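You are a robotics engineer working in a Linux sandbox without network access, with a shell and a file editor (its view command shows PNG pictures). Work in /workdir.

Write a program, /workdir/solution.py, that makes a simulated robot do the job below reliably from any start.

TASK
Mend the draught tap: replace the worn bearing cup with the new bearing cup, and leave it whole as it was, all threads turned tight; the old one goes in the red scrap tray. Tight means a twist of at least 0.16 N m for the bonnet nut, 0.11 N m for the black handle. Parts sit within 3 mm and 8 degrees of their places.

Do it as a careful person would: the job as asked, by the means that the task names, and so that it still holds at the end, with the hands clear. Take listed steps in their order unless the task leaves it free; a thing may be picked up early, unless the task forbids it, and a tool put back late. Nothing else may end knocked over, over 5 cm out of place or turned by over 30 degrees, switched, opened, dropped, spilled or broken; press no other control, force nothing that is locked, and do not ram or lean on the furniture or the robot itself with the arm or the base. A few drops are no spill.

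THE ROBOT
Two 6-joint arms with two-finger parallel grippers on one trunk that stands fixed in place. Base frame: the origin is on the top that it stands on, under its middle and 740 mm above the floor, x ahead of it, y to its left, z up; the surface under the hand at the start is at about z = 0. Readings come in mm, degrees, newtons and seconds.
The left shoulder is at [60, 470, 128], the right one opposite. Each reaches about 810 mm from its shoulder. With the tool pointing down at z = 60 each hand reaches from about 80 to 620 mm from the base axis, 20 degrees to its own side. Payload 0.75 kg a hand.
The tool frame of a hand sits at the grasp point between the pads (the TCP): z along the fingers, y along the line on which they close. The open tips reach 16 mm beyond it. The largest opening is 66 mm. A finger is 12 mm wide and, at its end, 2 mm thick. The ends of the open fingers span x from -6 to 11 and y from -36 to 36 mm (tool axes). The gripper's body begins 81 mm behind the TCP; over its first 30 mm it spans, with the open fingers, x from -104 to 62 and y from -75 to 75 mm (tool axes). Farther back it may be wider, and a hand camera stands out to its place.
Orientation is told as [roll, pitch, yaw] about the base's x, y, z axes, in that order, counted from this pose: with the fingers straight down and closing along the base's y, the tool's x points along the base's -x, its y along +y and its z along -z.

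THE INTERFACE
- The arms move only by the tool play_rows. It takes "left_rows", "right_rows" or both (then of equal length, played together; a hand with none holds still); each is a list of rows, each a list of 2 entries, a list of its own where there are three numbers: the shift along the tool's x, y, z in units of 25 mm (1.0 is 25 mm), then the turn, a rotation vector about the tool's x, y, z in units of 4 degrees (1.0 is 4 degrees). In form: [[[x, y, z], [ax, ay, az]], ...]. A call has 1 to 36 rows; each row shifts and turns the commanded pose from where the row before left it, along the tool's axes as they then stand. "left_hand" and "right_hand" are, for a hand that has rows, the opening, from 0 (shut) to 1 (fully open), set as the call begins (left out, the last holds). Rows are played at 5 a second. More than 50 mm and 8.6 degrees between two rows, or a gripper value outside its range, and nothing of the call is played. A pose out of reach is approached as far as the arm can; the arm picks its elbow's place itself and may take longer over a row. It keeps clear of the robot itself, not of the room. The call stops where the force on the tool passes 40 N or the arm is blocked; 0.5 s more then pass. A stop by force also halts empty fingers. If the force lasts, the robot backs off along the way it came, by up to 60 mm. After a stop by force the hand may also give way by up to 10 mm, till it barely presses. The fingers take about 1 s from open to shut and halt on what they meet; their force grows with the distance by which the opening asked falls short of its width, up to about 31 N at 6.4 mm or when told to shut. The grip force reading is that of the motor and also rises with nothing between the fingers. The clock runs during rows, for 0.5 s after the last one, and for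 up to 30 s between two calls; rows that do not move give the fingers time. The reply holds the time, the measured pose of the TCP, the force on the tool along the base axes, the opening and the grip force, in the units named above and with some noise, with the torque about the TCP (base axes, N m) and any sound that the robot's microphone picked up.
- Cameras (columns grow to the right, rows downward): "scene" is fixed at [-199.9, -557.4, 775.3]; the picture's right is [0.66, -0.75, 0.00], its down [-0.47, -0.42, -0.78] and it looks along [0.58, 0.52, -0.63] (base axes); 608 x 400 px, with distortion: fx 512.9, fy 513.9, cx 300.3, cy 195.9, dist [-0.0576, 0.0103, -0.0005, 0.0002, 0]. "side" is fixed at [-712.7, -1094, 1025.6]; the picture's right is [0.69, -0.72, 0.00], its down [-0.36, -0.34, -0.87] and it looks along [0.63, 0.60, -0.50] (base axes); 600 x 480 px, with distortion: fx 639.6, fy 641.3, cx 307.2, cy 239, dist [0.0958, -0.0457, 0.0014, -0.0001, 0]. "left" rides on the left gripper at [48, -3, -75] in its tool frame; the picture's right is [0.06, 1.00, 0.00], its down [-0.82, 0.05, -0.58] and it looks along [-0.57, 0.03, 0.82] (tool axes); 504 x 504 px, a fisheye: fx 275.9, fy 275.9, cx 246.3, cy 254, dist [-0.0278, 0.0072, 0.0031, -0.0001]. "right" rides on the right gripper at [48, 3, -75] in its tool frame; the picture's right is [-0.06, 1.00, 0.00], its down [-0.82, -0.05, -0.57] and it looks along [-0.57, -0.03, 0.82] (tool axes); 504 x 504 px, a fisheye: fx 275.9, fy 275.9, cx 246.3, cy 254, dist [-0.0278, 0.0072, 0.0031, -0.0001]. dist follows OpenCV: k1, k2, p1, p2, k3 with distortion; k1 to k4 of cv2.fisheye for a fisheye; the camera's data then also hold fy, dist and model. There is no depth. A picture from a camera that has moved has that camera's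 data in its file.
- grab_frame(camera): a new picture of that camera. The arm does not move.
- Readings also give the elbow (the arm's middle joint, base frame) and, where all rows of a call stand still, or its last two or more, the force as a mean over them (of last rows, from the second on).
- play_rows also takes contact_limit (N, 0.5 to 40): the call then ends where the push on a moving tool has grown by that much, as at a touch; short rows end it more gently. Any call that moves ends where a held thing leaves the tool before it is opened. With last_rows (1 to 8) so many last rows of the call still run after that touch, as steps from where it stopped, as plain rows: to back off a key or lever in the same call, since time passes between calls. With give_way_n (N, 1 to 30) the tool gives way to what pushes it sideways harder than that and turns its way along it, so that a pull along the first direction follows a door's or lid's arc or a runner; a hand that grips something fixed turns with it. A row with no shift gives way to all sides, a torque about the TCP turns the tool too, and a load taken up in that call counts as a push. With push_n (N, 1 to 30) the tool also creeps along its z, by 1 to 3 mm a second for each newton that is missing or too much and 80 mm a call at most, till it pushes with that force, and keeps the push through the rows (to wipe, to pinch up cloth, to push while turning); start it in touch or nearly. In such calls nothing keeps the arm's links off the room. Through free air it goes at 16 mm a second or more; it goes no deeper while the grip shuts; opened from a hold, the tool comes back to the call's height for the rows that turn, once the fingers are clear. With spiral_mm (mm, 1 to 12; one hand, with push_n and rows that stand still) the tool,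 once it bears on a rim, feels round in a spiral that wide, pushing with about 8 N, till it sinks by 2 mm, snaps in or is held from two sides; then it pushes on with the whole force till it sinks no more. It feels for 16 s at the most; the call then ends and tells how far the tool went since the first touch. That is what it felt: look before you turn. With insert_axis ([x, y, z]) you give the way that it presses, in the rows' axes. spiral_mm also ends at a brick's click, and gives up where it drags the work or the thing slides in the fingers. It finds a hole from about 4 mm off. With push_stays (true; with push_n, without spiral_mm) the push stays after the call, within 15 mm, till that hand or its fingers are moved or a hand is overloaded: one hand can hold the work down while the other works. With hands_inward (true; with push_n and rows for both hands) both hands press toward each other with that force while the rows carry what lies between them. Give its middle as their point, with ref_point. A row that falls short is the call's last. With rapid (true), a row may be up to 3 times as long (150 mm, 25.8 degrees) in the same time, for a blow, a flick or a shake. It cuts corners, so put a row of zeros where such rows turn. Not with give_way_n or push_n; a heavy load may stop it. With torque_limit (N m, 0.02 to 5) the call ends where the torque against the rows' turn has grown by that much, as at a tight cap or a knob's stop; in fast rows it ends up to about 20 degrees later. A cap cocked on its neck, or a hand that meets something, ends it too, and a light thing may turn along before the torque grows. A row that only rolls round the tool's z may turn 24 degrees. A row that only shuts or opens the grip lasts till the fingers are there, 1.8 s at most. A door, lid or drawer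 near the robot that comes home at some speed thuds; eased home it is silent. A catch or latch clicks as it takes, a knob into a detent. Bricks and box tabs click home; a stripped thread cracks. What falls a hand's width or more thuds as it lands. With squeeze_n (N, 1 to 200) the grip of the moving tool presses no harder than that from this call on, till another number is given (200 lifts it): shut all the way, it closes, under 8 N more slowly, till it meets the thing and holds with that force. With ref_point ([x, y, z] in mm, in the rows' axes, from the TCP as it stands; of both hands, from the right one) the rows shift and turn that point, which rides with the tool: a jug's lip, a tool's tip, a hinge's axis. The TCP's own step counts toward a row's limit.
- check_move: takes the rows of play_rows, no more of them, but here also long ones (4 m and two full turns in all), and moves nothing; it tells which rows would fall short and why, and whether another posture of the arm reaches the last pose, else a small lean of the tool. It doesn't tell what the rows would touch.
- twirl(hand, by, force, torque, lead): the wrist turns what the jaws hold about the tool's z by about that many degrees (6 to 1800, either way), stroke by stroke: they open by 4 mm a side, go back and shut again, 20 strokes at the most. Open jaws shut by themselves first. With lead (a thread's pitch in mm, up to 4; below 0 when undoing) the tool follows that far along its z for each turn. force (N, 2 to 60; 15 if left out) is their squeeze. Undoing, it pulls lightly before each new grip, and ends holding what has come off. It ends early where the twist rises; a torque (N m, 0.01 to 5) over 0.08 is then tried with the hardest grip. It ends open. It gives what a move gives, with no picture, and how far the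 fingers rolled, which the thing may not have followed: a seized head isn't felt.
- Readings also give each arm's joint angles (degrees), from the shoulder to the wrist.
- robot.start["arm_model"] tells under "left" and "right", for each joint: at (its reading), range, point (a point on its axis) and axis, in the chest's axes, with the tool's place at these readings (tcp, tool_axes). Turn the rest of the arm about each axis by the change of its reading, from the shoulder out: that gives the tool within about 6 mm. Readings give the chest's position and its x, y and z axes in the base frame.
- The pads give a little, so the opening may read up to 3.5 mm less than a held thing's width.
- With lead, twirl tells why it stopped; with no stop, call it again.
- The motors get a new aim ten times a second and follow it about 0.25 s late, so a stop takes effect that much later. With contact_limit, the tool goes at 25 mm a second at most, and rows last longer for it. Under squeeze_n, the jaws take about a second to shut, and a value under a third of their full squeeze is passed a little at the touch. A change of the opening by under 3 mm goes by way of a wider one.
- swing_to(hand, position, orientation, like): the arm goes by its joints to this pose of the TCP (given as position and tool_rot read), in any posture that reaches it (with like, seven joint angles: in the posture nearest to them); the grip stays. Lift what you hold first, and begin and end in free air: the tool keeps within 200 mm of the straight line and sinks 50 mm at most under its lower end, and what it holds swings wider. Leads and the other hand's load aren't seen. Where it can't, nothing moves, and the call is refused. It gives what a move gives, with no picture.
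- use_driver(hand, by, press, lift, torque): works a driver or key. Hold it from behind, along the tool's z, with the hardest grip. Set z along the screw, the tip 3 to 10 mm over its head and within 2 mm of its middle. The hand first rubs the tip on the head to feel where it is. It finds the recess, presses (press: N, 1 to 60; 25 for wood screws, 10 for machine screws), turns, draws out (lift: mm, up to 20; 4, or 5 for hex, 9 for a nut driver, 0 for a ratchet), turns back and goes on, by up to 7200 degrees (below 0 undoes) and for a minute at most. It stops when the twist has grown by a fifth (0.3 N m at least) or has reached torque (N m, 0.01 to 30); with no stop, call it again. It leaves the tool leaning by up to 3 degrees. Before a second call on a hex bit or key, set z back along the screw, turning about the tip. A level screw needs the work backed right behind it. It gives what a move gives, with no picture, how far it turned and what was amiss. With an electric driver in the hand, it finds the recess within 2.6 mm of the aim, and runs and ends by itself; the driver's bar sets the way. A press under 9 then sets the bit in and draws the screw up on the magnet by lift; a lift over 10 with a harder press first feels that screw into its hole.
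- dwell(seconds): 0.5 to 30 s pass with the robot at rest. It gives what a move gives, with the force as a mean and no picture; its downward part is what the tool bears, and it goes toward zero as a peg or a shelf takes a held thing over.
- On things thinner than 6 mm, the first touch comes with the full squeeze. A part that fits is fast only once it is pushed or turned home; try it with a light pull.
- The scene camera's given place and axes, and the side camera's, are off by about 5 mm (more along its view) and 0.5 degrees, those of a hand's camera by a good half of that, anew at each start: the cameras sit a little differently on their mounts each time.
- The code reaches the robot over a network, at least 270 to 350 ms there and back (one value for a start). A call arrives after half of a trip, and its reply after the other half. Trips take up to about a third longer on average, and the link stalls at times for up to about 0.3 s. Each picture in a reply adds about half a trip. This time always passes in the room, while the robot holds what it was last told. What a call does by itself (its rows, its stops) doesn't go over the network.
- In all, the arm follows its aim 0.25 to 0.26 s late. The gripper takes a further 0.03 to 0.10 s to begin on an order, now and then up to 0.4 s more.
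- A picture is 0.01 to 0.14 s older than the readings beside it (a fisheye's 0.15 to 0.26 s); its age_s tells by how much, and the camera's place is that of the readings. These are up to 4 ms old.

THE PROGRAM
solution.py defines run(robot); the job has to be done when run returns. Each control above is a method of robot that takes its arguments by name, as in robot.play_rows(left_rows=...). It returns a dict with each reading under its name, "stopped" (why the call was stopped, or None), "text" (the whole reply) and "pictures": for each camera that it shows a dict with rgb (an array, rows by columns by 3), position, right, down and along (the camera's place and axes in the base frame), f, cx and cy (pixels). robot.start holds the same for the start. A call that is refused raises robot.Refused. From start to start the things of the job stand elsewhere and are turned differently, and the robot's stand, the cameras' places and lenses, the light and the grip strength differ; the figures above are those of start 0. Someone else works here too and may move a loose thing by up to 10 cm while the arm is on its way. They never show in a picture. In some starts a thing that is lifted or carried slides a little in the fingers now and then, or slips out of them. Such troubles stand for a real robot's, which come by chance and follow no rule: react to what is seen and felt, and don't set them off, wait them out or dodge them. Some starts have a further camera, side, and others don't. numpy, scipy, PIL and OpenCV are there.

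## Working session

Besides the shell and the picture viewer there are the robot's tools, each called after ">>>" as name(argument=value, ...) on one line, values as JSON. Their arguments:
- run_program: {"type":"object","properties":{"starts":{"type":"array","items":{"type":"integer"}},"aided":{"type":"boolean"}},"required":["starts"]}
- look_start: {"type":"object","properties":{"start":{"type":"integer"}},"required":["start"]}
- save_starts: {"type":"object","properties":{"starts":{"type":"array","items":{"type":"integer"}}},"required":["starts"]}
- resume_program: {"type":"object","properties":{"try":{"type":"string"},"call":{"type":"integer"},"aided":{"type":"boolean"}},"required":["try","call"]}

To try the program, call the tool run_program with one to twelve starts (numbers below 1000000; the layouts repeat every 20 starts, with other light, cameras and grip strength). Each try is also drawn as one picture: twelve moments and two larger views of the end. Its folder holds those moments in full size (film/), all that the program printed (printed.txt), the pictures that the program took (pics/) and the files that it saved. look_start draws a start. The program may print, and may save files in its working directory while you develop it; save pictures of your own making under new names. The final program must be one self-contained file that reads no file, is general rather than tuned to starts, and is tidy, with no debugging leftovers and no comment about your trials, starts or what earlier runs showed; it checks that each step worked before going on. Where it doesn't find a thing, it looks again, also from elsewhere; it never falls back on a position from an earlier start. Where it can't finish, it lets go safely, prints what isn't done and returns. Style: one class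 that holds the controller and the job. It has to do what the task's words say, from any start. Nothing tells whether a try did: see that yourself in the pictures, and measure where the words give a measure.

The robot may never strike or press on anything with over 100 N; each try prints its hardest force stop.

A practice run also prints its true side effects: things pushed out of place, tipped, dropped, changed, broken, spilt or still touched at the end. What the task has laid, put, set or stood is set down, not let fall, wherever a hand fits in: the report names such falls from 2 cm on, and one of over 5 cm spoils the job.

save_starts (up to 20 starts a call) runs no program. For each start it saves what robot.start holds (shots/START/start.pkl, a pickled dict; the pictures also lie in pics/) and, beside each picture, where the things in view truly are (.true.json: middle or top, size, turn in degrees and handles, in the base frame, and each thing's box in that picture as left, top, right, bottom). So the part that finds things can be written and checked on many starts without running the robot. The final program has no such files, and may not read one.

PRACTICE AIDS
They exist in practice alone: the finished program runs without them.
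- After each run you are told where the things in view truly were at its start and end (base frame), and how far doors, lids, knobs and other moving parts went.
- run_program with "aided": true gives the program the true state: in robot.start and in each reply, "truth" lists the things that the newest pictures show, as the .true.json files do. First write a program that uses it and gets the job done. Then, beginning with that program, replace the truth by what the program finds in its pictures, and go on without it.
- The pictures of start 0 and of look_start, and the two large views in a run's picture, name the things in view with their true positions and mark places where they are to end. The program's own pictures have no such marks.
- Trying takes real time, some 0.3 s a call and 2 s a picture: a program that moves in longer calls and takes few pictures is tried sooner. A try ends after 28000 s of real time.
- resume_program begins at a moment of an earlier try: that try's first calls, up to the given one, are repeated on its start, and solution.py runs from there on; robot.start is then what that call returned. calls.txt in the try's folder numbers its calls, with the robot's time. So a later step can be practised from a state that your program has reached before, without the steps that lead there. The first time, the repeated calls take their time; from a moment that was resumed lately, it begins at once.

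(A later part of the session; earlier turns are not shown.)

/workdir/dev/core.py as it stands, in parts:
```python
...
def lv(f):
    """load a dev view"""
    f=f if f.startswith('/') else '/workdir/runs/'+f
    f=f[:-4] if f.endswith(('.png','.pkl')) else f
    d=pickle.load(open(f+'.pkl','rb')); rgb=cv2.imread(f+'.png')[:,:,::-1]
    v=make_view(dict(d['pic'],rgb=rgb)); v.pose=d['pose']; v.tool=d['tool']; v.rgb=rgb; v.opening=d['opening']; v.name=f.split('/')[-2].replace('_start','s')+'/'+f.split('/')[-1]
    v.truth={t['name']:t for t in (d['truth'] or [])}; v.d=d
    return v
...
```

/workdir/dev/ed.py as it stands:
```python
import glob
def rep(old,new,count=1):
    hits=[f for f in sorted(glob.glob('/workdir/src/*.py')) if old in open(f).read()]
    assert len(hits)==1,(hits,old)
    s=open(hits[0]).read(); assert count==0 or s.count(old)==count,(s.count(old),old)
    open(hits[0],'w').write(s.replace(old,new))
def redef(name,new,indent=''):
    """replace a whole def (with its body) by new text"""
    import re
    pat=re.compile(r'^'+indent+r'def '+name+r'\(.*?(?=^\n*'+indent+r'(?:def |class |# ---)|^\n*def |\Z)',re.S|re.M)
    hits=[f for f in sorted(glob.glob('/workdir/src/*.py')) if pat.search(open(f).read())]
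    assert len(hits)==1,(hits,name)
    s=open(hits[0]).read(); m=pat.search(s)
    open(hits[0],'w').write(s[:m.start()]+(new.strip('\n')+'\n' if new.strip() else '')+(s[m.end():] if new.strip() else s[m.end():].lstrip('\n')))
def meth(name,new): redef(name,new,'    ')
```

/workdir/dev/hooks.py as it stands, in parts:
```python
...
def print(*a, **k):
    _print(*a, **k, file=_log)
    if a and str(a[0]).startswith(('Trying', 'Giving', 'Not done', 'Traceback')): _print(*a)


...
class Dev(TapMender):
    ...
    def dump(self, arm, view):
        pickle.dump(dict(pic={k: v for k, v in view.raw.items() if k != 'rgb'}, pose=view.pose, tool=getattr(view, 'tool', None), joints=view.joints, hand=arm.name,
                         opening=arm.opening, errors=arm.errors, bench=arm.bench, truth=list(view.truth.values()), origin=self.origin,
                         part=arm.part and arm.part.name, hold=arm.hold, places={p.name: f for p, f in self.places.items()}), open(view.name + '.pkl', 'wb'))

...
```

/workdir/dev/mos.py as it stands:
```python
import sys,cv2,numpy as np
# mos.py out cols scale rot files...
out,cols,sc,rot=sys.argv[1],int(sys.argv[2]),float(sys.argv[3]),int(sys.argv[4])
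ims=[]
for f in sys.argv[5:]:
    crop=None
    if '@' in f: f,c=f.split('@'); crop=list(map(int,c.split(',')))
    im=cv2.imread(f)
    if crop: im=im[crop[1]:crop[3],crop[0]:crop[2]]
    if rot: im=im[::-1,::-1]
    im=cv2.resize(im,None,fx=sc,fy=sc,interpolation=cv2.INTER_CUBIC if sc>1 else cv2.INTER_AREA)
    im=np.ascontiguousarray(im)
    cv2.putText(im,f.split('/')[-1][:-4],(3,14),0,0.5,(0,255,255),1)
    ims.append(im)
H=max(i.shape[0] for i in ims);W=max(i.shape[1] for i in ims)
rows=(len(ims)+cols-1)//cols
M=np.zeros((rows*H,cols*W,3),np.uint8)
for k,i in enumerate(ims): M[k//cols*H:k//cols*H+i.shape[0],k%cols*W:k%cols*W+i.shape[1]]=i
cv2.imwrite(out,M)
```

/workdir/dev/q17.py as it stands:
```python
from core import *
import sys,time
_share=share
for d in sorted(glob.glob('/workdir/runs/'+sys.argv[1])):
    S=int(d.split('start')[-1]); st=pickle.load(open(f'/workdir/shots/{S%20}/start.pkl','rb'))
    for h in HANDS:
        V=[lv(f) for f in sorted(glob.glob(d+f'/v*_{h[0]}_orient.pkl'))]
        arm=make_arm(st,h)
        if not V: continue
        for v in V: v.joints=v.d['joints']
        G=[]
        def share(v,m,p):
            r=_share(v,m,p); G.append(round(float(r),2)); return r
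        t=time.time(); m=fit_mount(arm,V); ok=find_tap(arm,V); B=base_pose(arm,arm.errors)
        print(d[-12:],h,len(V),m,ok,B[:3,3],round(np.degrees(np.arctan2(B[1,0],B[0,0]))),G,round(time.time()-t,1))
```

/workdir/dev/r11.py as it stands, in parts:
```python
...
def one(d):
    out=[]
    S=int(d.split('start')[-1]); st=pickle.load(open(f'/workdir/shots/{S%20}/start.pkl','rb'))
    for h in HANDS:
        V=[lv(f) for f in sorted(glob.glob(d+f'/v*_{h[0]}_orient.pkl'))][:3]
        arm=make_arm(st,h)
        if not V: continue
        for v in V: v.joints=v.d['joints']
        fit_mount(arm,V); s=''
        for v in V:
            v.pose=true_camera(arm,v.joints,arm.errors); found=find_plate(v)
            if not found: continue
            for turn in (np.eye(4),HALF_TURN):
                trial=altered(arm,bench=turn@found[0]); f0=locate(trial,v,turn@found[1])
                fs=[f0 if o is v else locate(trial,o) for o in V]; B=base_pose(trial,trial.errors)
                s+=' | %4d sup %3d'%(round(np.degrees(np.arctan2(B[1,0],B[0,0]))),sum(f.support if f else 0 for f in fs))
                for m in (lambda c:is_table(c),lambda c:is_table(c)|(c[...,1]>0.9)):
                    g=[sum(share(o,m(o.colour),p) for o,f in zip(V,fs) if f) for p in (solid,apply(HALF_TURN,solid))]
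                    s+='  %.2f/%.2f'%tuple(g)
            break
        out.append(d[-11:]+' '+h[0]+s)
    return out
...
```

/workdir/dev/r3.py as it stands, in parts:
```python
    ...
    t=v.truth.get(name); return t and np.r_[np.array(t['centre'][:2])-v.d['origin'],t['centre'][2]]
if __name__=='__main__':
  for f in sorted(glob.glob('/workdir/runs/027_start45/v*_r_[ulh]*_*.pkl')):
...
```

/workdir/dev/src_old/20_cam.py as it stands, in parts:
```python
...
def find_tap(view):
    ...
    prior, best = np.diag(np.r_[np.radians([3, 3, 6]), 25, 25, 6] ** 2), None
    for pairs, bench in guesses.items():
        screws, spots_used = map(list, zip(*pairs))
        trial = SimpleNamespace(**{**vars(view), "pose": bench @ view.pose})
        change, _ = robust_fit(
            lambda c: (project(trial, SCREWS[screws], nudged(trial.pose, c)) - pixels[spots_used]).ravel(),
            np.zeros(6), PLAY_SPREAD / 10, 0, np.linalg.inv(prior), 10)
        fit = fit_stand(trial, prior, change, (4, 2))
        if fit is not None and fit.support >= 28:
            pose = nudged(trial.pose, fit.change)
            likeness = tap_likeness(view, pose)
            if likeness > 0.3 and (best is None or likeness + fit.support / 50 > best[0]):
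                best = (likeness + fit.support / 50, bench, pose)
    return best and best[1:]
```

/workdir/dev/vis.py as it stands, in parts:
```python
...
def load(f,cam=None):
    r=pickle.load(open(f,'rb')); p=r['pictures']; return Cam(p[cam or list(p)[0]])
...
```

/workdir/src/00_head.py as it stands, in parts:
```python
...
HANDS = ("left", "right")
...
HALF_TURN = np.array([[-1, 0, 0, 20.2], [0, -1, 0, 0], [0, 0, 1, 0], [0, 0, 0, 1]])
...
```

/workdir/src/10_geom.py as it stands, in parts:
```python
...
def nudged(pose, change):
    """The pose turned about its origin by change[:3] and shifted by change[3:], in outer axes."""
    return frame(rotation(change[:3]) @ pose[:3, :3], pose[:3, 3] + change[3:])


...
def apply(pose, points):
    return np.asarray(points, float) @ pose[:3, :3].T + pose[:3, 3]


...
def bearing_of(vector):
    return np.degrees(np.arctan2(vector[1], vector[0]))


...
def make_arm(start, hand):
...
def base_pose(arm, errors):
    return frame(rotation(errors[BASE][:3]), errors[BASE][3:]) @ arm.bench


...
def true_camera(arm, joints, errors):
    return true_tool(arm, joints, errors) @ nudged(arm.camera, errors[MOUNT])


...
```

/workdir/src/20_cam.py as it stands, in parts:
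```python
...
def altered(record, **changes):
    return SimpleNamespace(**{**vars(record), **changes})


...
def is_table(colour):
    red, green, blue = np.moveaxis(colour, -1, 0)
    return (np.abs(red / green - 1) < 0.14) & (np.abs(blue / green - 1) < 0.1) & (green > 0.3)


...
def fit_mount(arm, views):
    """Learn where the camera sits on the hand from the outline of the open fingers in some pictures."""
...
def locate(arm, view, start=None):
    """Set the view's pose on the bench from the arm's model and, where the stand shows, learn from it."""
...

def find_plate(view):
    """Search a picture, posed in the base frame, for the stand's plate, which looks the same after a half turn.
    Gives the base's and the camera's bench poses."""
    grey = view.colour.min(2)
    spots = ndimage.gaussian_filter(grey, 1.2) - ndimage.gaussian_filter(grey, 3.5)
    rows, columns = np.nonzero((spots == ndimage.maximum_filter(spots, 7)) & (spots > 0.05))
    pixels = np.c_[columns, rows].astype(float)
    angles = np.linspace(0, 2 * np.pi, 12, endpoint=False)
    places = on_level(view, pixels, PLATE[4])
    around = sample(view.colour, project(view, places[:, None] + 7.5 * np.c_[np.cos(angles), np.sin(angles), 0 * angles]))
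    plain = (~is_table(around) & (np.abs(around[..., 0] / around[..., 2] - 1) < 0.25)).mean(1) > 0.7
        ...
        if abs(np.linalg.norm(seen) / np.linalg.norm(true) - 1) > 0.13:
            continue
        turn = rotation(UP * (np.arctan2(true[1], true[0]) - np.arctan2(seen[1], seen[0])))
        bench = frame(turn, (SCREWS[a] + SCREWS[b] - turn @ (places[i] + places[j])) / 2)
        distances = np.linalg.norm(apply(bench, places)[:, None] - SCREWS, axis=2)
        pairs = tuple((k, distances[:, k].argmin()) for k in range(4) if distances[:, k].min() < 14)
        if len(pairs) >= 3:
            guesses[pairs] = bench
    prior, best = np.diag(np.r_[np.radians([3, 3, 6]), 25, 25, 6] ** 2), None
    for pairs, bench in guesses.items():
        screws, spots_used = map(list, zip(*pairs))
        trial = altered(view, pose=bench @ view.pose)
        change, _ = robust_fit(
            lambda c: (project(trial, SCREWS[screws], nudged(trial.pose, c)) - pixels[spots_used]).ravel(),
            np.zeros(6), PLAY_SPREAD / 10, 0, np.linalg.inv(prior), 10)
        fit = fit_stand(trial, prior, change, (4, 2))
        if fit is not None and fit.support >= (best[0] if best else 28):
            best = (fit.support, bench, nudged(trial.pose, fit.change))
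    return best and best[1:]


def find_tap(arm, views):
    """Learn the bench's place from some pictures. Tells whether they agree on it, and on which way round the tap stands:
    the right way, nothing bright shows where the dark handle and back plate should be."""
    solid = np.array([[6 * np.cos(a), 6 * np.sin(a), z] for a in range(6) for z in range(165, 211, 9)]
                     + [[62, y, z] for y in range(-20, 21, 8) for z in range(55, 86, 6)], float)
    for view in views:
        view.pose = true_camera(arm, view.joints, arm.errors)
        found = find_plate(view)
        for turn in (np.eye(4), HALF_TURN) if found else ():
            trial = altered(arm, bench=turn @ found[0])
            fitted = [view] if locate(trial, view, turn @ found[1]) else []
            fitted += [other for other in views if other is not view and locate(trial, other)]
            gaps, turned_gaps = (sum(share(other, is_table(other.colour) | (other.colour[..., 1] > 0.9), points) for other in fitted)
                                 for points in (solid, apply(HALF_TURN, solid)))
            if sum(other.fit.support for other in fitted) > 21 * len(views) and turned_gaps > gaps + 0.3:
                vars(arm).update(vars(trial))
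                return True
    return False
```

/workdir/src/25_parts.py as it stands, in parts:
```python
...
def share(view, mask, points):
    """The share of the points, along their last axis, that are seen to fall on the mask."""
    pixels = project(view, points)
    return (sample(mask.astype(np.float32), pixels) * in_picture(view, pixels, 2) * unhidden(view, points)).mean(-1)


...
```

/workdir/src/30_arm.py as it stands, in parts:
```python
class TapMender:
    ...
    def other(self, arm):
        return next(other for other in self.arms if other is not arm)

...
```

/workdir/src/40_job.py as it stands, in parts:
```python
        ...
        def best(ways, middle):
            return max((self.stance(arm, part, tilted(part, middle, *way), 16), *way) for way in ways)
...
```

```bash
cd /workdir/runs/030_start68; python3 ../../dev/mos.py ../../dev/a.png 3 0.9 1 v003*.png v005*.png v007*.png v017*.png v019*.png v021*.png v023*.png v025*.png v027*.png; cd ../../dev; python3 q17.py '030_start*'
```

```text
/030_start46 left 3 True True [-353.03  -61.68   -0.2 ] -1 [] 0.8
/030_start46 right 3 True True [-322.23  -62.67   -1.13] -3 [] 1.2
/030_start48 left 3 True True [-349.81  -90.26   -2.34] 2 [] 1.1
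/030_start48 right 3 True True [-351.47  -77.86   -0.95] 3 [] 1.6
/030_start49 left 3 True True [-265.63   27.99   -1.45] -1 [] 1.1
/030_start49 right 3 True True [-250.61   22.54    0.25] 2 [] 1.1
/030_start60 left 3 True True [-350.12  -64.35   -0.43] -1 [] 0.7
/030_start60 right 3 True True [-344.87  -68.53    1.52] -1 [] 1.0
/030_start61 left 3 True True [-254.68  -19.34    0.2 ] -1 [] 1.2
/030_start61 right 3 True True [-251.18  -27.28   -0.45] 1 [] 0.8
/030_start62 left 3 True True [-351.39  -64.6    -0.54] 0 [] 0.7
/030_start62 right 3 True True [-348.79  -69.66   -1.28] 0 [] 1.1
/030_start63 left 3 True True [-346.15   32.88   -0.02] 0 [] 1.0
/030_start63 right 3 True True [-352.15   29.68    2.13] 2 [] 1.3
/030_start64 left 3 True True [-348.38  -60.55   -0.28] -1 [] 0.8
/030_start64 right 3 True True [-346.48  -57.94   -0.33] -1 [] 1.2
/030_start65 left 3 True True [-261.87   28.3    -1.57] -1 [] 1.4
/030_start65 right 3 True True [-254.47   28.08   -0.38] 1 [] 1.2
/030_start67 left 3 True True [-343.56  -74.83    0.63] 2 [] 0.8
/030_start67 right 3 True True [-336.62  -56.9    -1.9 ] -2 [] 1.2
/030_start68 left 3 True True [-16.56 330.49   2.51] -89 [] 0.9
/030_start68 right 3 True True [-348.57  -74.64    0.11] 1 [] 0.8
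/030_start76 left 5 True True [-345.52  -68.54    0.33] 0 [] 2.6
/030_start76 right 3 True True [-347.08  -86.08   -0.86] 2 [] 0.9
```

View /workdir/dev/a.png

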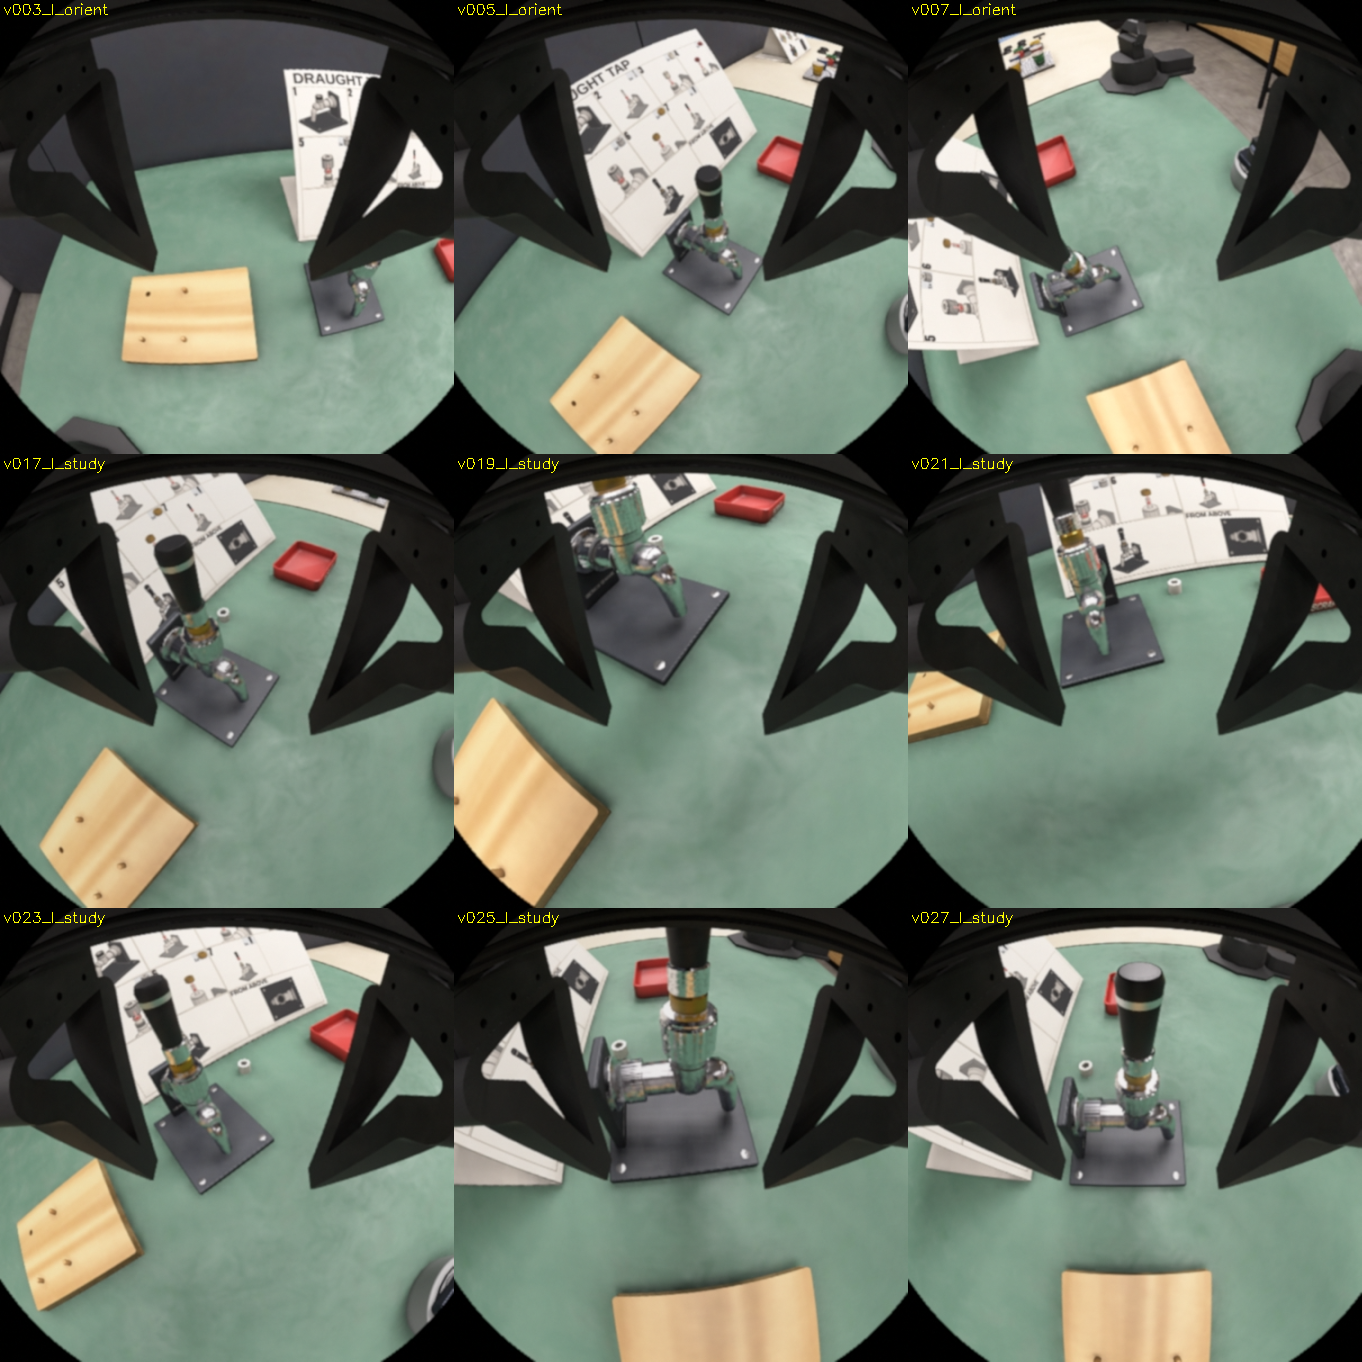

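```bash
cd /workdir/dev; ls -d ../runs/*/ | wc -l; ls ../runs/*/v*_orient.pkl | wc -l
cat > s1.py <<'E'
from core import *
import sys,time,multiprocessing as mp
src=open('/workdir/src/20_cam.py').read()
src=src[src.index('def find_plate'):src.index('def find_tap')]
src=src.replace("best = np.diag","best = np.diag").replace("prior, best = np.diag(np.r_[np.radians([3, 3, 6]), 25, 25, 6] ** 2), None","prior, best = np.diag(np.r_[np.radians([3, 3, 6]), 25, 25, 6] ** 2), []")
src=src.replace("fit.support >= (best[0] if best else 28)","fit.support >= 20").replace("best = (fit.support, bench, nudged(trial.pose, fit.change))","best.append((fit.support, bench, nudged(trial.pose, fit.change)))").replace("return best and best[1:]","return best")
exec(src)
def job(a):
    d,h=a
    S=int(d.split('start')[-1]); st=pickle.load(open(f'/workdir/shots/{S%20}/start.pkl','rb'))
    V=[lv(f) for f in sorted(glob.glob(d+f'/v*_{h[0]}_orient.pkl'))][:3]
    if len(V)<3: return []
    arm=make_arm(st,h)
    for v in V: v.joints=v.d['joints']
    m=fit_mount(arm,V)
    solid = np.array([[6 * np.cos(a), 6 * np.sin(a), z] for a in range(6) for z in range(165, 211, 9)]
                     + [[62, y, z] for y in range(-20, 21, 8) for z in range(55, 86, 6)], float)
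    out=[]
    for k,view in enumerate(V):
        view.pose = true_camera(arm, view.joints, arm.errors)
        for found in find_plate(view):
            for turn in (np.eye(4), HALF_TURN):
                trial = altered(arm, bench=turn @ found[1])
                fitted = [view] if locate(trial, view, turn @ found[2]) else []
                fitted += [other for other in V if other is not view and locate(trial, other)]
                gaps, tg = (sum(share(other, is_table(other.colour) | (other.colour[..., 1] > 0.9), points) for other in fitted) for points in (solid, apply(HALF_TURN, solid)))
                B=base_pose(trial,trial.errors)
                out.append((d.split('/')[-1],h,k,found[0],round(bearing_of(B[:3,0])),[o.fit.support for o in fitted],round(float(gaps),2),round(float(tg),2)))
    return out
if __name__=='__main__':
    D=sorted(glob.glob('/workdir/runs/02[3-9]*')+glob.glob('/workdir/runs/03*'))
    with mp.Pool(8) as p: R=p.map(job,[(d,h) for d in D for h in HANDS])
    pickle.dump(R,open('s1.pkl','wb'))
E
nproc; time OMP_NUM_THREADS=1 OPENBLAS_NUM_THREADS=1 python3 s1.py; python3 - <<'E'
import pickle
R=pickle.load(open('/workdir/dev/s1.pkl','rb'))
for r in R:
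    if not r: continue
    ok=[x for x in r if abs(x[4])<10]; bad=[x for x in r if abs(x[4])>=10 and abs(abs(x[4])-180)>10]; half=[x for x in r if abs(abs(x[4])-180)<=10]
    f=lambda L: max(L,key=lambda x:sum(x[5]))[2:] if L else None
    print(r[0][0],r[0][1][0],f(ok),'| bad',f(bad),'| half',f(half) and f(half)[3:])
E
```

```text
78
368
2
023_start12 l (0, 38, 3, [38, 27, 37], 0.09, 1.69) | bad None | half ([38, 26, 36], 1.67, 0.08)
023_start12 r (1, 45, -2, [45, 42, 44], 0.11, 1.6) | bad None | half ([45, 39, 40], 1.49, 0.18)
023_start13 l (0, 44, 0, [44, 48, 46], 0.16, 0.92) | bad None | half ([43, 40, 45], 0.94, 0.15)
023_start13 r (1, 46, 0, [46, 30, 45], 0.05, 1.06) | bad None | half ([43, 28, 43], 1.01, 0.06)
023_start15 l (1, 45, 2, [45, 29, 44], 0.06, 1.03) | bad None | half ([41, 25, 42], 1.05, 0.06)
023_start15 r (1, 47, 2, [47, 47, 50], 0.11, 0.79) | bad None | half ([45, 42, 48], 0.86, 0.11)
023_start6 l (1, 47, -1, [48, 44, 50], 0.29, 1.07) | bad None | half ([41, 45, 48], 1.18, 0.25)
023_start6 r (2, 43, 2, [43, 30, 45], 0.11, 1.22) | bad None | half ([42, 29, 41], 1.25, 0.1)
024_start13 l (1, 48, 0, [48, 44, 47], 0.2, 0.97) | bad None | half ([45, 40, 45], 0.99, 0.21)
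024_start13 r (2, 46, -1, [46, 30, 46], 0.11, 0.98) | bad None | half ([44, 28, 44], 1.01, 0.11)
024_start2 l (1, 47, -1, [47, 42, 50], 0.26, 1.32) | bad None | half ([39, 46, 46], 1.39, 0.29)
024_start2 r (1, 45, 2, [45, 30, 44], 0.07, 1.2) | bad None | half ([43, 28, 43], 1.2, 0.07)
024_start3 l (1, 44, 0, [44, 30, 44], 0.09, 1.23) | bad None | half ([42, 26, 41], 1.17, 0.1)
024_start3 r (1, 46, 0, [46, 31, 47], 0.15, 0.91) | bad None | half ([44, 31, 43], 0.9, 0.14)
024_start4 l (1, 40, 0, [42, 44, 45], 0.17, 0.88) | bad None | half ([41, 41, 39], 0.96, 0.18)
024_start4 r (1, 33, 3, [33, 26, 33], 0.12, 1.18) | bad None | half ([31, 24, 31], 1.15, 0.12)
025_start11 l (0, 38, 0, [38, 46, 40], 0.14, 0.87) | bad (2, 20, -90, [22, 16, 19], 0.37, 0.79) | half ([34, 43, 37], 0.86, 0.14)
025_start11 r (1, 42, 2, [42, 26, 40], 0.08, 0.75) | bad None | half ([40, 24, 39], 0.68, 0.08)
025_start13 l (2, 48, 0, [48, 44, 48], 0.2, 0.96) | bad None | half ([45, 41, 44], 1.0, 0.19)
025_start13 r (1, 46, 0, [46, 31, 45], 0.06, 1.09) | bad None | half ([43, 29, 43], 1.05, 0.07)
026_start20 l (0, 41, 0, [41, 48, 51], 0.23, 0.79) | bad None | half ([47, 38, 45], 0.85, 0.22)
026_start20 r (1, 45, 0, [45, 29, 42], 0.06, 0.91) | bad None | half ([42, 27, 40], 0.91, 0.05)
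026_start27 l (2, 46, 1, [47, 45, 47], 0.22, 0.85) | bad None | half ([45, 42, 45], 0.86, 0.2)
026_start28 l (1, 35, 0, [45, 42, 51], 0.25, 1.07) | bad None | half ([43, 39, 45], 1.0, 0.28)
026_start29 l (0, 43, 0, [43, 33, 46], 0.2, 1.53) | bad (0, 26, -90, [27, 23, 31], 0.23, 1.29) | half ([40, 31, 46], 1.43, 0.22)
026_start29 r (0, 44, 0, [44, 37, 47], 0.15, 1.53) | bad (0, 26, 97, [35, 16], 0.11, 0.61) | half ([41, 37, 49], 1.28, 0.43)
026_start30 l (1, 46, -2, [48, 46, 51], 0.23, 1.07) | bad None | half ([46, 41, 49], 1.17, 0.23)
026_start30 r (1, 43, -1, [43, 29, 30], 0.14, 1.2) | bad None | half ([42, 26, 28], 1.16, 0.14)
026_start34 l (2, 51, 1, [50, 43, 48], 0.29, 1.25) | bad None | half ([46, 40, 47], 1.3, 0.29)
026_start34 r (1, 44, 2, [44, 31, 42], 0.09, 1.16) | bad (1, 37, -92, [37, 33, 33], 0.82, 0.45) | half ([43, 29, 39], 1.03, 0.17)
026_start36 l (1, 46, 0, [47, 43, 49], 0.22, 0.65) | bad None | half ([39, 44, 45], 0.63, 0.21)
026_start36 r (1, 36, -1, [36, 26, 35], 0.09, 1.01) | bad (1, 25, -90, [27, 20, 24], 0.37, 0.1) | half ([33, 24, 32], 0.96, 0.08)
026_start37 l (2, 48, -2, [53, 46, 48], 0.18, 1.02) | bad None | half ([45, 43, 49], 1.01, 0.18)
026_start37 r (1, 44, 2, [44, 27, 43], 0.09, 0.92) | bad None | half ([42, 24, 41], 0.93, 0.09)
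026_start38 l (1, 45, -2, [48, 45, 51], 0.18, 1.13) | bad None | half ([45, 40, 48], 1.18, 0.19)
026_start38 r (1, 44, 0, [44, 24, 39], 0.08, 0.91) | bad None | half ([39, 21, 37], 0.91, 0.08)
026_start39 l (0, 44, 0, [44, 49, 47], 0.2, 0.97) | bad None | half ([46, 42, 45], 1.15, 0.21)
026_start39 r (1, 45, 1, [45, 26, 41], 0.12, 0.89) | bad None | half ([43, 23, 40], 0.89, 0.1)
027_start27 l (0, 45, 1, [45, 47, 49], 0.16, 0.85) | bad None | half ([42, 44, 45], 0.91, 0.14)
027_start27 r (2, 45, -1, [45, 29, 45], 0.07, 1.18) | bad None | half ([43, 27, 42], 1.19, 0.07)
027_start45 l (0, 45, -2, [45, 36, 45], 0.11, 1.34) | bad (0, 31, -91, [33, 24, 28], 0.04, 0.31) | half ([44, 35, 45], 1.31, 0.13)
027_start45 r (0, 47, 1, [47, 43, 54], 0.11, 1.45) | bad None | half ([45, 42, 51], 1.41, 0.09)
028_start41 l (2, 46, -3, [45, 41, 39], 0.24, 1.95) | bad (0, 29, -97, [28, 27, 28], 0.33, 1.09) | half ([46, 41, 39], 1.92, 0.32)
028_start41 r (0, 40, 2, [40, 29, 37], 0.13, 1.78) | bad None | half ([40, 28, 35], 1.79, 0.1)
028_start42 l (2, 46, 0, [54, 41, 47], 0.24, 1.33) | bad None | half ([45, 38, 47], 1.46, 0.27)
028_start42 r (1, 43, 2, [45, 30, 45], 0.06, 1.2) | bad None | half ([43, 28, 42], 1.22, 0.06)
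028_start43 l (2, 43, -1, [43, 29, 44], 0.09, 1.18) | bad None | half ([41, 26, 41], 1.15, 0.09)
028_start43 r (1, 49, -1, [49, 31, 47], 0.14, 0.8) | bad None | half ([43, 30, 45], 0.79, 0.13)
028_start44 l (1, 43, 1, [43, 43, 43], 0.18, 0.94) | bad None | half ([39, 38, 36], 0.97, 0.18)
028_start44 r (2, 34, 1, [34, 26, 33], 0.07, 1.18) | bad None | half ([31, 25, 29], 1.18, 0.08)
028_start47 l (1, 46, 0, [46, 46, 47], 0.17, 0.93) | bad None | half ([45, 42, 42], 0.99, 0.19)
028_start47 r (1, 45, 0, [45, 28, 45], 0.06, 1.2) | bad None | half ([43, 26, 42], 1.2, 0.06)
028_start48 l (1, 48, 2, [48, 43, 48], 0.25, 0.72) | bad None | half ([46, 41, 42], 0.69, 0.38)
028_start48 r (1, 44, 2, [44, 29, 45], 0.06, 1.24) | bad None | half ([43, 27, 43], 1.24, 0.05)
029_start48 l (2, 46, 2, [47, 46, 46], 0.3, 0.82) | bad None | half ([43, 41, 45], 0.71, 0.34)
029_start48 r (1, 43, 2, [43, 30, 44], 0.1, 1.24) | bad None | half ([41, 27, 43], 1.26, 0.1)
029_start50 l (1, 47, 2, [47, 41, 51], 0.36, 1.33) | bad None | half ([48, 38, 44], 1.34, 0.34)
029_start50 r (1, 44, 0, [44, 30, 33], 0.11, 1.21) | bad (1, 36, 85, [36, 31, 30], 0.38, 0.94) | half ([41, 28, 30], 1.2, 0.11)
029_start51 l (1, 45, 0, [45, 40, 37], 0.15, 0.83) | bad None | half ([37, 37, 41], 0.82, 0.15)
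029_start51 r (1, 42, -1, [42, 24, 43], 0.11, 0.96) | bad None | half ([41, 23, 40], 0.89, 0.12)
029_start52 l (1, 30, 1, [32, 43, 39], 0.15, 1.69) | bad None | half ([41, 30, 38], 1.67, 0.05)
029_start52 r (0, 40, -2, [43, 42, 49], 0.15, 1.5) | bad None | half ([40, 40, 48], 1.51, 0.13)
029_start53 l (1, 48, 1, [48, 38, 47], 0.18, 0.89) | bad None | half ([45, 34, 46], 0.92, 0.17)
029_start53 r (1, 46, 2, [46, 32, 44], 0.12, 1.31) | bad None | half ([43, 30, 42], 1.27, 0.12)
029_start54 l (2, 46, -1, [51, 45, 46], 0.24, 1.48) | bad None | half ([44, 41, 48], 1.55, 0.23)
029_start54 r (1, 43, 4, [43, 31, 40], 0.07, 1.14) | bad (2, 31, 88, [31, 34, 37], 0.44, 0.73) | half ([41, 28, 38], 1.05, 0.17)
029_start55 l (1, 46, 1, [46, 28, 43], 0.08, 1.04) | bad None | half ([44, 24, 41], 1.01, 0.08)
029_start55 r (0, 47, 2, [47, 48, 51], 0.1, 0.84) | bad None | half ([45, 41, 49], 0.84, 0.09)
029_start56 l (0, 42, 0, [42, 43, 42], 0.26, 0.85) | bad None | half ([43, 41, 41], 0.83, 0.26)
029_start56 r (1, 37, 1, [37, 27, 32], 0.08, 0.91) | bad None | half ([32, 26, 32], 0.91, 0.08)
029_start57 l (2, 44, 0, [47, 45, 47], 0.22, 0.94) | bad None | half ([43, 42, 42], 0.95, 0.18)
029_start57 r (2, 40, 1, [43, 27, 45], 0.05, 0.9) | bad None | half ([42, 25, 40], 0.9, 0.06)
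029_start58 l (0, 44, 0, [44, 50, 50], 0.16, 1.0) | bad None | half ([41, 45, 45], 1.11, 0.18)
029_start58 r (1, 44, -1, [44, 23, 43], 0.1, 0.9) | bad None | half ([42, 21, 40], 0.9, 0.09)
029_start59 l (1, 47, 0, [49, 43, 51], 0.24, 0.93) | bad None | half ([38, 47, 46], 0.97, 0.24)
029_start59 r (1, 45, -1, [45, 29, 38], 0.11, 0.92) | bad None | half ([43, 26, 37], 0.91, 0.1)
029_start66 l (1, 44, 0, [47, 45, 52], 0.3, 1.01) | bad None | half ([41, 45, 49], 1.08, 0.29)
029_start66 r (1, 44, -1, [44, 29, 36], 0.11, 1.23) | bad None | half ([42, 27, 34], 1.24, 0.09)
030_start46 l (2, 48, -1, [52, 45, 47], 0.28, 1.27) | bad None | half ([46, 43, 49], 1.36, 0.28)
030_start46 r (2, 41, 0, [41, 30, 43], 0.1, 1.2) | bad None | half ([41, 27, 39], 1.23, 0.11)
030_start48 l (1, 45, 2, [45, 44, 46], 0.31, 0.76) | bad None | half ([45, 41, 42], 0.7, 0.39)
030_start48 r (1, 43, 3, [43, 30, 44], 0.06, 1.27) | bad None | half ([42, 28, 42], 1.27, 0.06)
030_start49 l (0, 46, -1, [46, 35, 45], 0.11, 1.15) | bad None | half ([34, 42, 46], 1.16, 0.13)
030_start49 r (0, 42, 2, [45, 39, 50], 0.11, 1.54) | bad (0, 23, 90, [26, 23, 32], 0.86, 1.87) | half ([41, 38, 49], 1.48, 0.12)
030_start60 l (0, 43, -1, [43, 48, 52], 0.17, 0.87) | bad (2, 24, 91, [31, 19, 25], 1.2, 0.2) | half ([41, 44, 47], 0.91, 0.16)
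030_start60 r (1, 44, -1, [44, 28, 45], 0.07, 1.24) | bad None | half ([42, 27, 41], 1.29, 0.07)
030_start61 l (0, 43, -1, [44, 37, 50], 0.22, 1.86) | bad (0, 29, -88, [28, 26, 28], 0.35, 0.97) | half ([41, 37, 52], 1.81, 0.18)
030_start61 r (0, 38, 1, [38, 29, 37], 0.1, 1.83) | bad None | half ([37, 30, 35], 1.83, 0.07)
030_start62 l (1, 47, 0, [47, 43, 52], 0.2, 1.22) | bad None | half ([46, 40, 49], 1.32, 0.22)
030_start62 r (1, 45, 0, [45, 28, 45], 0.08, 1.21) | bad (1, 24, -91, [23, 21], 0.61, 0.31) | half ([42, 26, 42], 1.23, 0.08)
030_start63 l (1, 46, 0, [46, 28, 44], 0.11, 1.16) | bad None | half ([43, 27, 41], 1.16, 0.11)
030_start63 r (1, 46, -1, [47, 33, 45], 0.13, 0.94) | bad None | half ([43, 32, 43], 0.84, 0.13)
030_start64 l (0, 43, -1, [43, 42, 49], 0.17, 1.13) | bad None | half ([39, 40, 45], 1.2, 0.16)
030_start64 r (2, 32, -1, [32, 26, 34], 0.06, 1.19) | bad None | half ([28, 23, 32], 1.18, 0.05)
030_start65 l (0, 37, -2, [43, 33, 43], 0.15, 1.27) | bad (0, 25, 88, [25, 22, 30], 0.31, 0.29) | half ([42, 32, 44], 1.22, 0.16)
030_start65 r (0, 45, 2, [45, 44, 47], 0.09, 1.44) | bad None | half ([44, 44, 47], 1.32, 0.24)
030_start67 l (2, 45, 2, [49, 44, 45], 0.19, 0.73) | bad None | half ([40, 43, 44], 0.76, 0.2)
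030_start67 r (1, 43, -2, [43, 27, 45], 0.11, 1.21) | bad None | half ([42, 26, 41], 1.22, 0.11)
030_start68 l (1, 46, 1, [46, 42, 44], 0.29, 0.76) | bad (0, 42, 90, [42, 37, 30], 1.81, 0.81) | half ([44, 40, 42], 0.75, 0.32)
030_start68 r (1, 43, 1, [43, 28, 42], 0.07, 1.19) | bad None | half ([39, 26, 42], 1.19, 0.08)
030_start76 l (1, 44, 2, [47, 42, 47], 0.22, 0.47) | bad None | half ([42, 39, 44], 0.52, 0.23)
030_start76 r (1, 37, 2, [37, 29, 33], 0.1, 0.92) | bad (1, 25, -88, [26, 24, 24], 0.23, 0.12) | half ([34, 27, 33], 0.93, 0.09)
real	3m30.583s
user	6m47.866s
sys	0m5.030s
```

```bash
cd /workdir/dev; sed -i 's/round(float(gaps),2),round(float(tg),2)))/round(float(gaps),2),round(float(tg),2),round(float(((trial.errors\/ERROR_SPREAD)**2).sum()),1),round(float(sum(np.linalg.norm(o.fit.change[3:]) for o in fitted[1:])),1)))/' s1.py
sed -i "s#D=sorted(.*#D=[d for d in sorted(glob.glob('/workdir/runs/0[23]*')) if any(d.endswith(k) for k in '025_start11 026_start29 026_start34 026_start36 027_start45 028_start41 029_start50 029_start54 030_start49 030_start60 030_start61 030_start62 030_start65 030_start68 030_start76 028_start48'.split())]#; s/Pool(8)/Pool(2)/" s1.py
time OMP_NUM_THREADS=1 OPENBLAS_NUM_THREADS=1 python3 s1.py; python3 - <<'E'
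import pickle
R=pickle.load(open('/workdir/dev/s1.pkl','rb'))
for r in R:
    if not r: continue
    ok=[x for x in r if abs(x[4])<10]; bad=[x for x in r if abs(x[4])>=10 and abs(abs(x[4])-180)>10]; half=[x for x in r if abs(abs(x[4])-180)<=10]
    f=lambda L: max(L,key=lambda x:sum(x[5])-30*x[6]-x[8])[2:] if L else None
    print(r[0][0],r[0][1][0],f(ok),'| bad',f(bad),'| half',f(half) and f(half)[3:])
E
```

```text
025_start11 l (0, 38, 0, [38, 46, 40], 0.14, 0.87, 2.0, 1.9) | bad (2, 20, -90, [22, 16, 19], 0.37, 0.79, 1.3, 4.1) | half ([34, 43, 37], 0.86, 0.14, 1.9, 3.7)
025_start11 r (1, 42, 2, [42, 26, 40], 0.08, 0.75, 4.4, 4.7) | bad None | half ([40, 24, 39], 0.68, 0.08, 4.5, 2.8)
026_start29 l (0, 43, 0, [43, 33, 46], 0.2, 1.53, 2.7, 5.8) | bad (0, 26, -90, [27, 23, 31], 0.23, 1.29, 2.8, 4.8) | half ([39, 31, 46], 1.43, 0.2, 2.1, 4.7)
026_start29 r (2, 48, 0, [47, 44, 37], 0.15, 1.51, 1.9, 4.5) | bad (0, 26, 97, [35, 16], 0.11, 0.61, 11.2, 3.4) | half ([48, 41, 36], 1.43, 0.18, 1.8, 9.7)
026_start34 l (2, 51, 1, [50, 43, 48], 0.29, 1.25, 3.6, 2.7) | bad None | half ([46, 40, 47], 1.3, 0.29, 3.2, 6.1)
026_start34 r (2, 40, 3, [41, 32, 44], 0.09, 1.16, 11.7, 4.0) | bad (2, 33, 87, [33, 33, 36], 0.46, 0.8, 15.1, 11.7) | half ([42, 29, 39], 1.01, 0.18, 10.9, 7.3)
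026_start36 l (1, 46, 0, [47, 43, 49], 0.22, 0.65, 3.5, 4.0) | bad None | half ([44, 39, 45], 0.61, 0.22, 3.5, 8.2)
026_start36 r (1, 36, -1, [36, 26, 35], 0.09, 1.01, 6.9, 3.0) | bad (1, 25, 89, [26, 20, 23], 0.1, 0.31, 7.4, 9.1) | half ([33, 24, 32], 0.96, 0.08, 7.0, 4.2)
027_start45 l (0, 45, -2, [45, 36, 45], 0.11, 1.34, 6.4, 8.0) | bad (0, 31, -91, [33, 24, 28], 0.04, 0.31, 7.9, 2.9) | half ([45, 43, 34], 1.22, 0.38, 4.3, 9.8)
027_start45 r (0, 47, 1, [47, 43, 54], 0.11, 1.45, 4.8, 4.9) | bad None | half ([45, 42, 51], 1.41, 0.09, 5.0, 5.3)
028_start41 l (2, 46, -3, [45, 41, 39], 0.24, 1.95, 9.4, 3.7) | bad (0, 29, -97, [28, 27, 28], 0.33, 1.09, 15.1, 17.9) | half ([46, 41, 39], 1.92, 0.32, 10.4, 8.4)
028_start41 r (0, 40, 2, [40, 29, 37], 0.13, 1.78, 3.6, 4.3) | bad None | half ([40, 28, 35], 1.79, 0.1, 3.6, 7.2)
028_start48 l (1, 48, 2, [48, 43, 48], 0.25, 0.72, 24.0, 6.8) | bad None | half ([46, 41, 42], 0.69, 0.38, 22.0, 10.8)
028_start48 r (1, 44, 2, [44, 29, 45], 0.06, 1.24, 6.8, 4.3) | bad None | half ([43, 27, 43], 1.24, 0.05, 7.0, 7.9)
029_start50 l (1, 47, 2, [47, 41, 51], 0.36, 1.33, 10.4, 4.4) | bad None | half ([48, 38, 44], 1.34, 0.34, 10.8, 5.3)
029_start50 r (1, 41, 0, [44, 30, 33], 0.1, 1.2, 12.8, 3.4) | bad (1, 36, 85, [36, 31, 30], 0.38, 0.94, 15.4, 9.7) | half ([41, 27, 30], 1.15, 0.12, 12.5, 2.4)
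029_start54 l (2, 46, -1, [51, 45, 46], 0.24, 1.48, 9.9, 5.8) | bad None | half ([44, 41, 48], 1.55, 0.23, 6.0, 7.5)
029_start54 r (1, 41, 3, [43, 31, 40], 0.07, 1.15, 13.3, 3.3) | bad (2, 31, 88, [31, 34, 37], 0.44, 0.73, 15.8, 11.7) | half ([41, 28, 38], 1.05, 0.16, 11.9, 6.1)
030_start49 l (0, 46, -1, [46, 35, 45], 0.11, 1.15, 12.2, 11.0) | bad None | half ([34, 42, 46], 1.16, 0.13, 10.6, 17.6)
030_start49 r (0, 44, 2, [45, 39, 50], 0.1, 1.54, 4.5, 5.1) | bad (0, 23, 90, [26, 23, 32], 0.86, 1.87, 16.9, 13.5) | half ([41, 37, 49], 1.47, 0.12, 4.2, 6.9)
030_start60 l (2, 49, -1, [52, 43, 48], 0.17, 0.87, 3.1, 6.5) | bad (2, 24, -90, [29, 20, 24], 0.23, 1.32, 20.7, 10.7) | half ([49, 40, 43], 0.88, 0.18, 3.2, 9.3)
030_start60 r (1, 42, -1, [44, 28, 45], 0.07, 1.24, 19.9, 8.6) | bad None | half ([42, 27, 41], 1.29, 0.07, 19.0, 8.7)
030_start61 l (2, 51, -1, [51, 43, 37], 0.19, 1.89, 3.0, 4.4) | bad (0, 29, -88, [28, 26, 28], 0.35, 0.97, 12.9, 38.6) | half ([41, 37, 52], 1.81, 0.18, 3.0, 3.3)
030_start61 r (2, 35, 1, [37, 38, 29], 0.1, 1.83, 2.5, 6.2) | bad None | half ([37, 30, 35], 1.83, 0.07, 2.8, 8.4)
030_start62 l (1, 47, 0, [47, 43, 52], 0.2, 1.22, 5.7, 5.7) | bad None | half ([46, 40, 49], 1.32, 0.22, 4.5, 7.4)
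030_start62 r (2, 42, 0, [45, 28, 45], 0.08, 1.2, 1.3, 2.9) | bad (1, 24, 89, [22, 20], 0.34, 0.65, 3.0, 11.6) | half ([42, 26, 42], 1.22, 0.07, 1.3, 4.6)
030_start65 l (0, 43, -1, [43, 33, 43], 0.17, 1.27, 6.1, 8.3) | bad (0, 25, -91, [27, 22, 28], 0.29, 0.33, 5.6, 9.6) | half ([42, 32, 44], 1.22, 0.16, 4.8, 8.0)
030_start65 r (0, 45, 2, [45, 44, 47], 0.09, 1.44, 3.1, 6.1) | bad None | half ([44, 44, 47], 1.32, 0.24, 2.7, 10.2)
030_start68 l (1, 46, 1, [46, 42, 44], 0.29, 0.76, 24.8, 9.3) | bad (0, 42, -90, [42, 35, 30], 0.78, 1.78, 21.3, 28.2) | half ([44, 40, 42], 0.75, 0.32, 23.6, 11.3)
030_start68 r (2, 42, 1, [42, 28, 43], 0.07, 1.2, 1.8, 1.8) | bad None | half ([39, 26, 42], 1.19, 0.08, 1.9, 4.5)
030_start76 l (1, 44, 2, [47, 41, 47], 0.22, 0.49, 6.1, 3.0) | bad None | half ([44, 38, 41], 0.47, 0.25, 5.8, 5.0)
030_start76 r (1, 37, 2, [37, 29, 33], 0.1, 0.92, 14.5, 5.1) | bad (1, 24, -88, [26, 23, 25], 0.23, 0.12, 12.7, 6.7) | half ([34, 27, 33], 0.93, 0.09, 13.7, 3.6)
real	1m11.379s
user	2m16.840s
sys	0m1.394s
```

```bash
cd /workdir/dev; python3 - <<'E'
from ed import *
rep('''def find_plate(view):
    """Search a picture, posed in the base frame, for the stand's plate, which looks the same after a half turn.
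    Gives the base's and the camera's bench poses."""''','''def find_plates(view):
    """Search a picture, posed in the base frame, for the stand's plate, which looks the same after a half turn.
    Gives the base's and the camera's bench poses for each way in which it may stand."""''')
rep('''    prior, best = np.diag(np.r_[np.radians([3, 3, 6]), 25, 25, 6] ** 2), None
''','''    prior = np.diag(np.r_[np.radians([3, 3, 6]), 25, 25, 6] ** 2)
''')
rep('''        if fit is not None and fit.support >= (best[0] if best else 28):
            best = (fit.support, bench, nudged(trial.pose, fit.change))
    return best and best[1:]
''','''        if fit is not None and fit.support >= 28:
            yield bench, nudged(trial.pose, fit.change)
''')
redef('find_tap','''
def find_tap(arm, views):
    """Learn the bench's place from some pictures. Tells whether they agree on it, and on which way round the tap stands:
    the right way, nothing bright shows where the dark handle and back plate should be."""
    solid = np.array([[6 * np.cos(a), 6 * np.sin(a), z] for a in range(6) for z in range(165, 211, 9)]
                     + [[62, y, z] for y in range(-20, 21, 8) for z in range(55, 86, 6)], float)
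    best_score, best = 0, None
    for view in views:
        posed = altered(view, pose=true_camera(arm, view.joints, arm.errors))
        for (bench, camera), turn in itertools.product(find_plates(posed), (np.eye(4), HALF_TURN)):
            trial = altered(arm, bench=turn @ bench)
            fitted = [view] if locate(trial, view, turn @ camera) else []
            fitted += [other for other in views if other is not view and locate(trial, other)]
            gaps, turned_gaps = (sum(share(other, is_table(other.colour) | (other.colour[..., 1] > 0.9), points) for other in fitted)
                                 for points in (solid, apply(HALF_TURN, solid)))
            score = sum(other.fit.support for other in fitted) - 30 * gaps
            if score > best_score:
                sure = score > 20 * len(views) and turned_gaps > gaps + 0.3
                best_score, best = score, (trial, [altered(other) for other in views]) if sure else None
    if best:
        for record, found in zip([arm] + views, [best[0]] + best[1]):
            vars(record).update(vars(found))
    return bool(best)
''')
E
sed -n '/^def find_tap/,$p' ../src/20_cam.py; OMP_NUM_THREADS=1 python3 q17.py '030_start*'
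```

```text
def find_tap(arm, views):
    """Learn the bench's place from some pictures. Tells whether they agree on it, and on which way round the tap stands:
    the right way, nothing bright shows where the dark handle and back plate should be."""
    solid = np.array([[6 * np.cos(a), 6 * np.sin(a), z] for a in range(6) for z in range(165, 211, 9)]
                     + [[62, y, z] for y in range(-20, 21, 8) for z in range(55, 86, 6)], float)
    best_score, best = 0, None
    for view in views:
        posed = altered(view, pose=true_camera(arm, view.joints, arm.errors))
        for (bench, camera), turn in itertools.product(find_plates(posed), (np.eye(4), HALF_TURN)):
            trial = altered(arm, bench=turn @ bench)
            fitted = [view] if locate(trial, view, turn @ camera) else []
            fitted += [other for other in views if other is not view and locate(trial, other)]
            gaps, turned_gaps = (sum(share(other, is_table(other.colour) | (other.colour[..., 1] > 0.9), points) for other in fitted)
                                 for points in (solid, apply(HALF_TURN, solid)))
            score = sum(other.fit.support for other in fitted) - 30 * gaps
            if score > best_score:
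                sure = score > 20 * len(views) and turned_gaps > gaps + 0.3
                best_score, best = score, (trial, [altered(other) for other in views]) if sure else None
    if best:
        for record, found in zip([arm] + views, [best[0]] + best[1]):
            vars(record).update(vars(found))
    return bool(best)
/030_start46 left 3 True True [-357.65  -60.41   -0.54] -1 [] 6.2
/030_start46 right 3 True True [-338.91  -67.74   -0.31] 0 [] 4.7
/030_start48 left 3 True True [-354.48  -84.86   -1.35] 0 [] 3.2
/030_start48 right 3 True True [-351.47  -77.86   -0.95] 3 [] 4.0
/030_start49 left 3 True True [-259.99   23.98   -1.39] 1 [] 3.3
/030_start49 right 3 True True [-250.61   22.54    0.25] 2 [] 3.3
/030_start60 left 3 True True [-354.41  -53.11    1.49] -2 [] 7.9
/030_start60 right 3 True True [-346.34  -69.03    1.56] -1 [] 4.0
/030_start61 left 3 True True [-252.88  -20.41    0.49] -1 [] 3.5
/030_start61 right 3 True True [-250.51  -27.63   -0.22] 1 [] 2.4
/030_start62 left 3 True True [-352.41  -64.93   -1.73] -1 [] 3.8
/030_start62 right 3 True True [-333.06  -64.07   -2.88] -2 [] 3.8
/030_start63 left 3 True True [-346.15   32.88   -0.02] 0 [] 1.7
/030_start63 right 3 True True [-336.32   36.83    1.14] -1 [] 3.2
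/030_start64 left 3 True True [-359.32  -59.91   -1.03] -3 [] 6.9
/030_start64 right 3 True True [-346.96  -58.43   -0.55] 0 [] 2.1
/030_start65 left 3 True True [-261.01   29.56   -1.56] -2 [] 5.2
/030_start65 right 3 True True [-254.47   28.08   -0.38] 1 [] 5.6
/030_start67 left 3 True True [-341.46  -76.02    0.63] 2 [] 4.7
/030_start67 right 3 True True [-336.62  -56.9    -1.9 ] -2 [] 4.7
/030_start68 left 3 True True [-354.72  -87.05   -2.66] 1 [] 4.1
/030_start68 right 3 True True [-347.05  -74.31    0.11] 1 [] 3.4
/030_start76 left 5 True True [-350.8   -68.34    0.21] 0 [] 6.8
/030_start76 right 3 True True [-347.22  -86.27   -0.69] 2 [] 1.4
```

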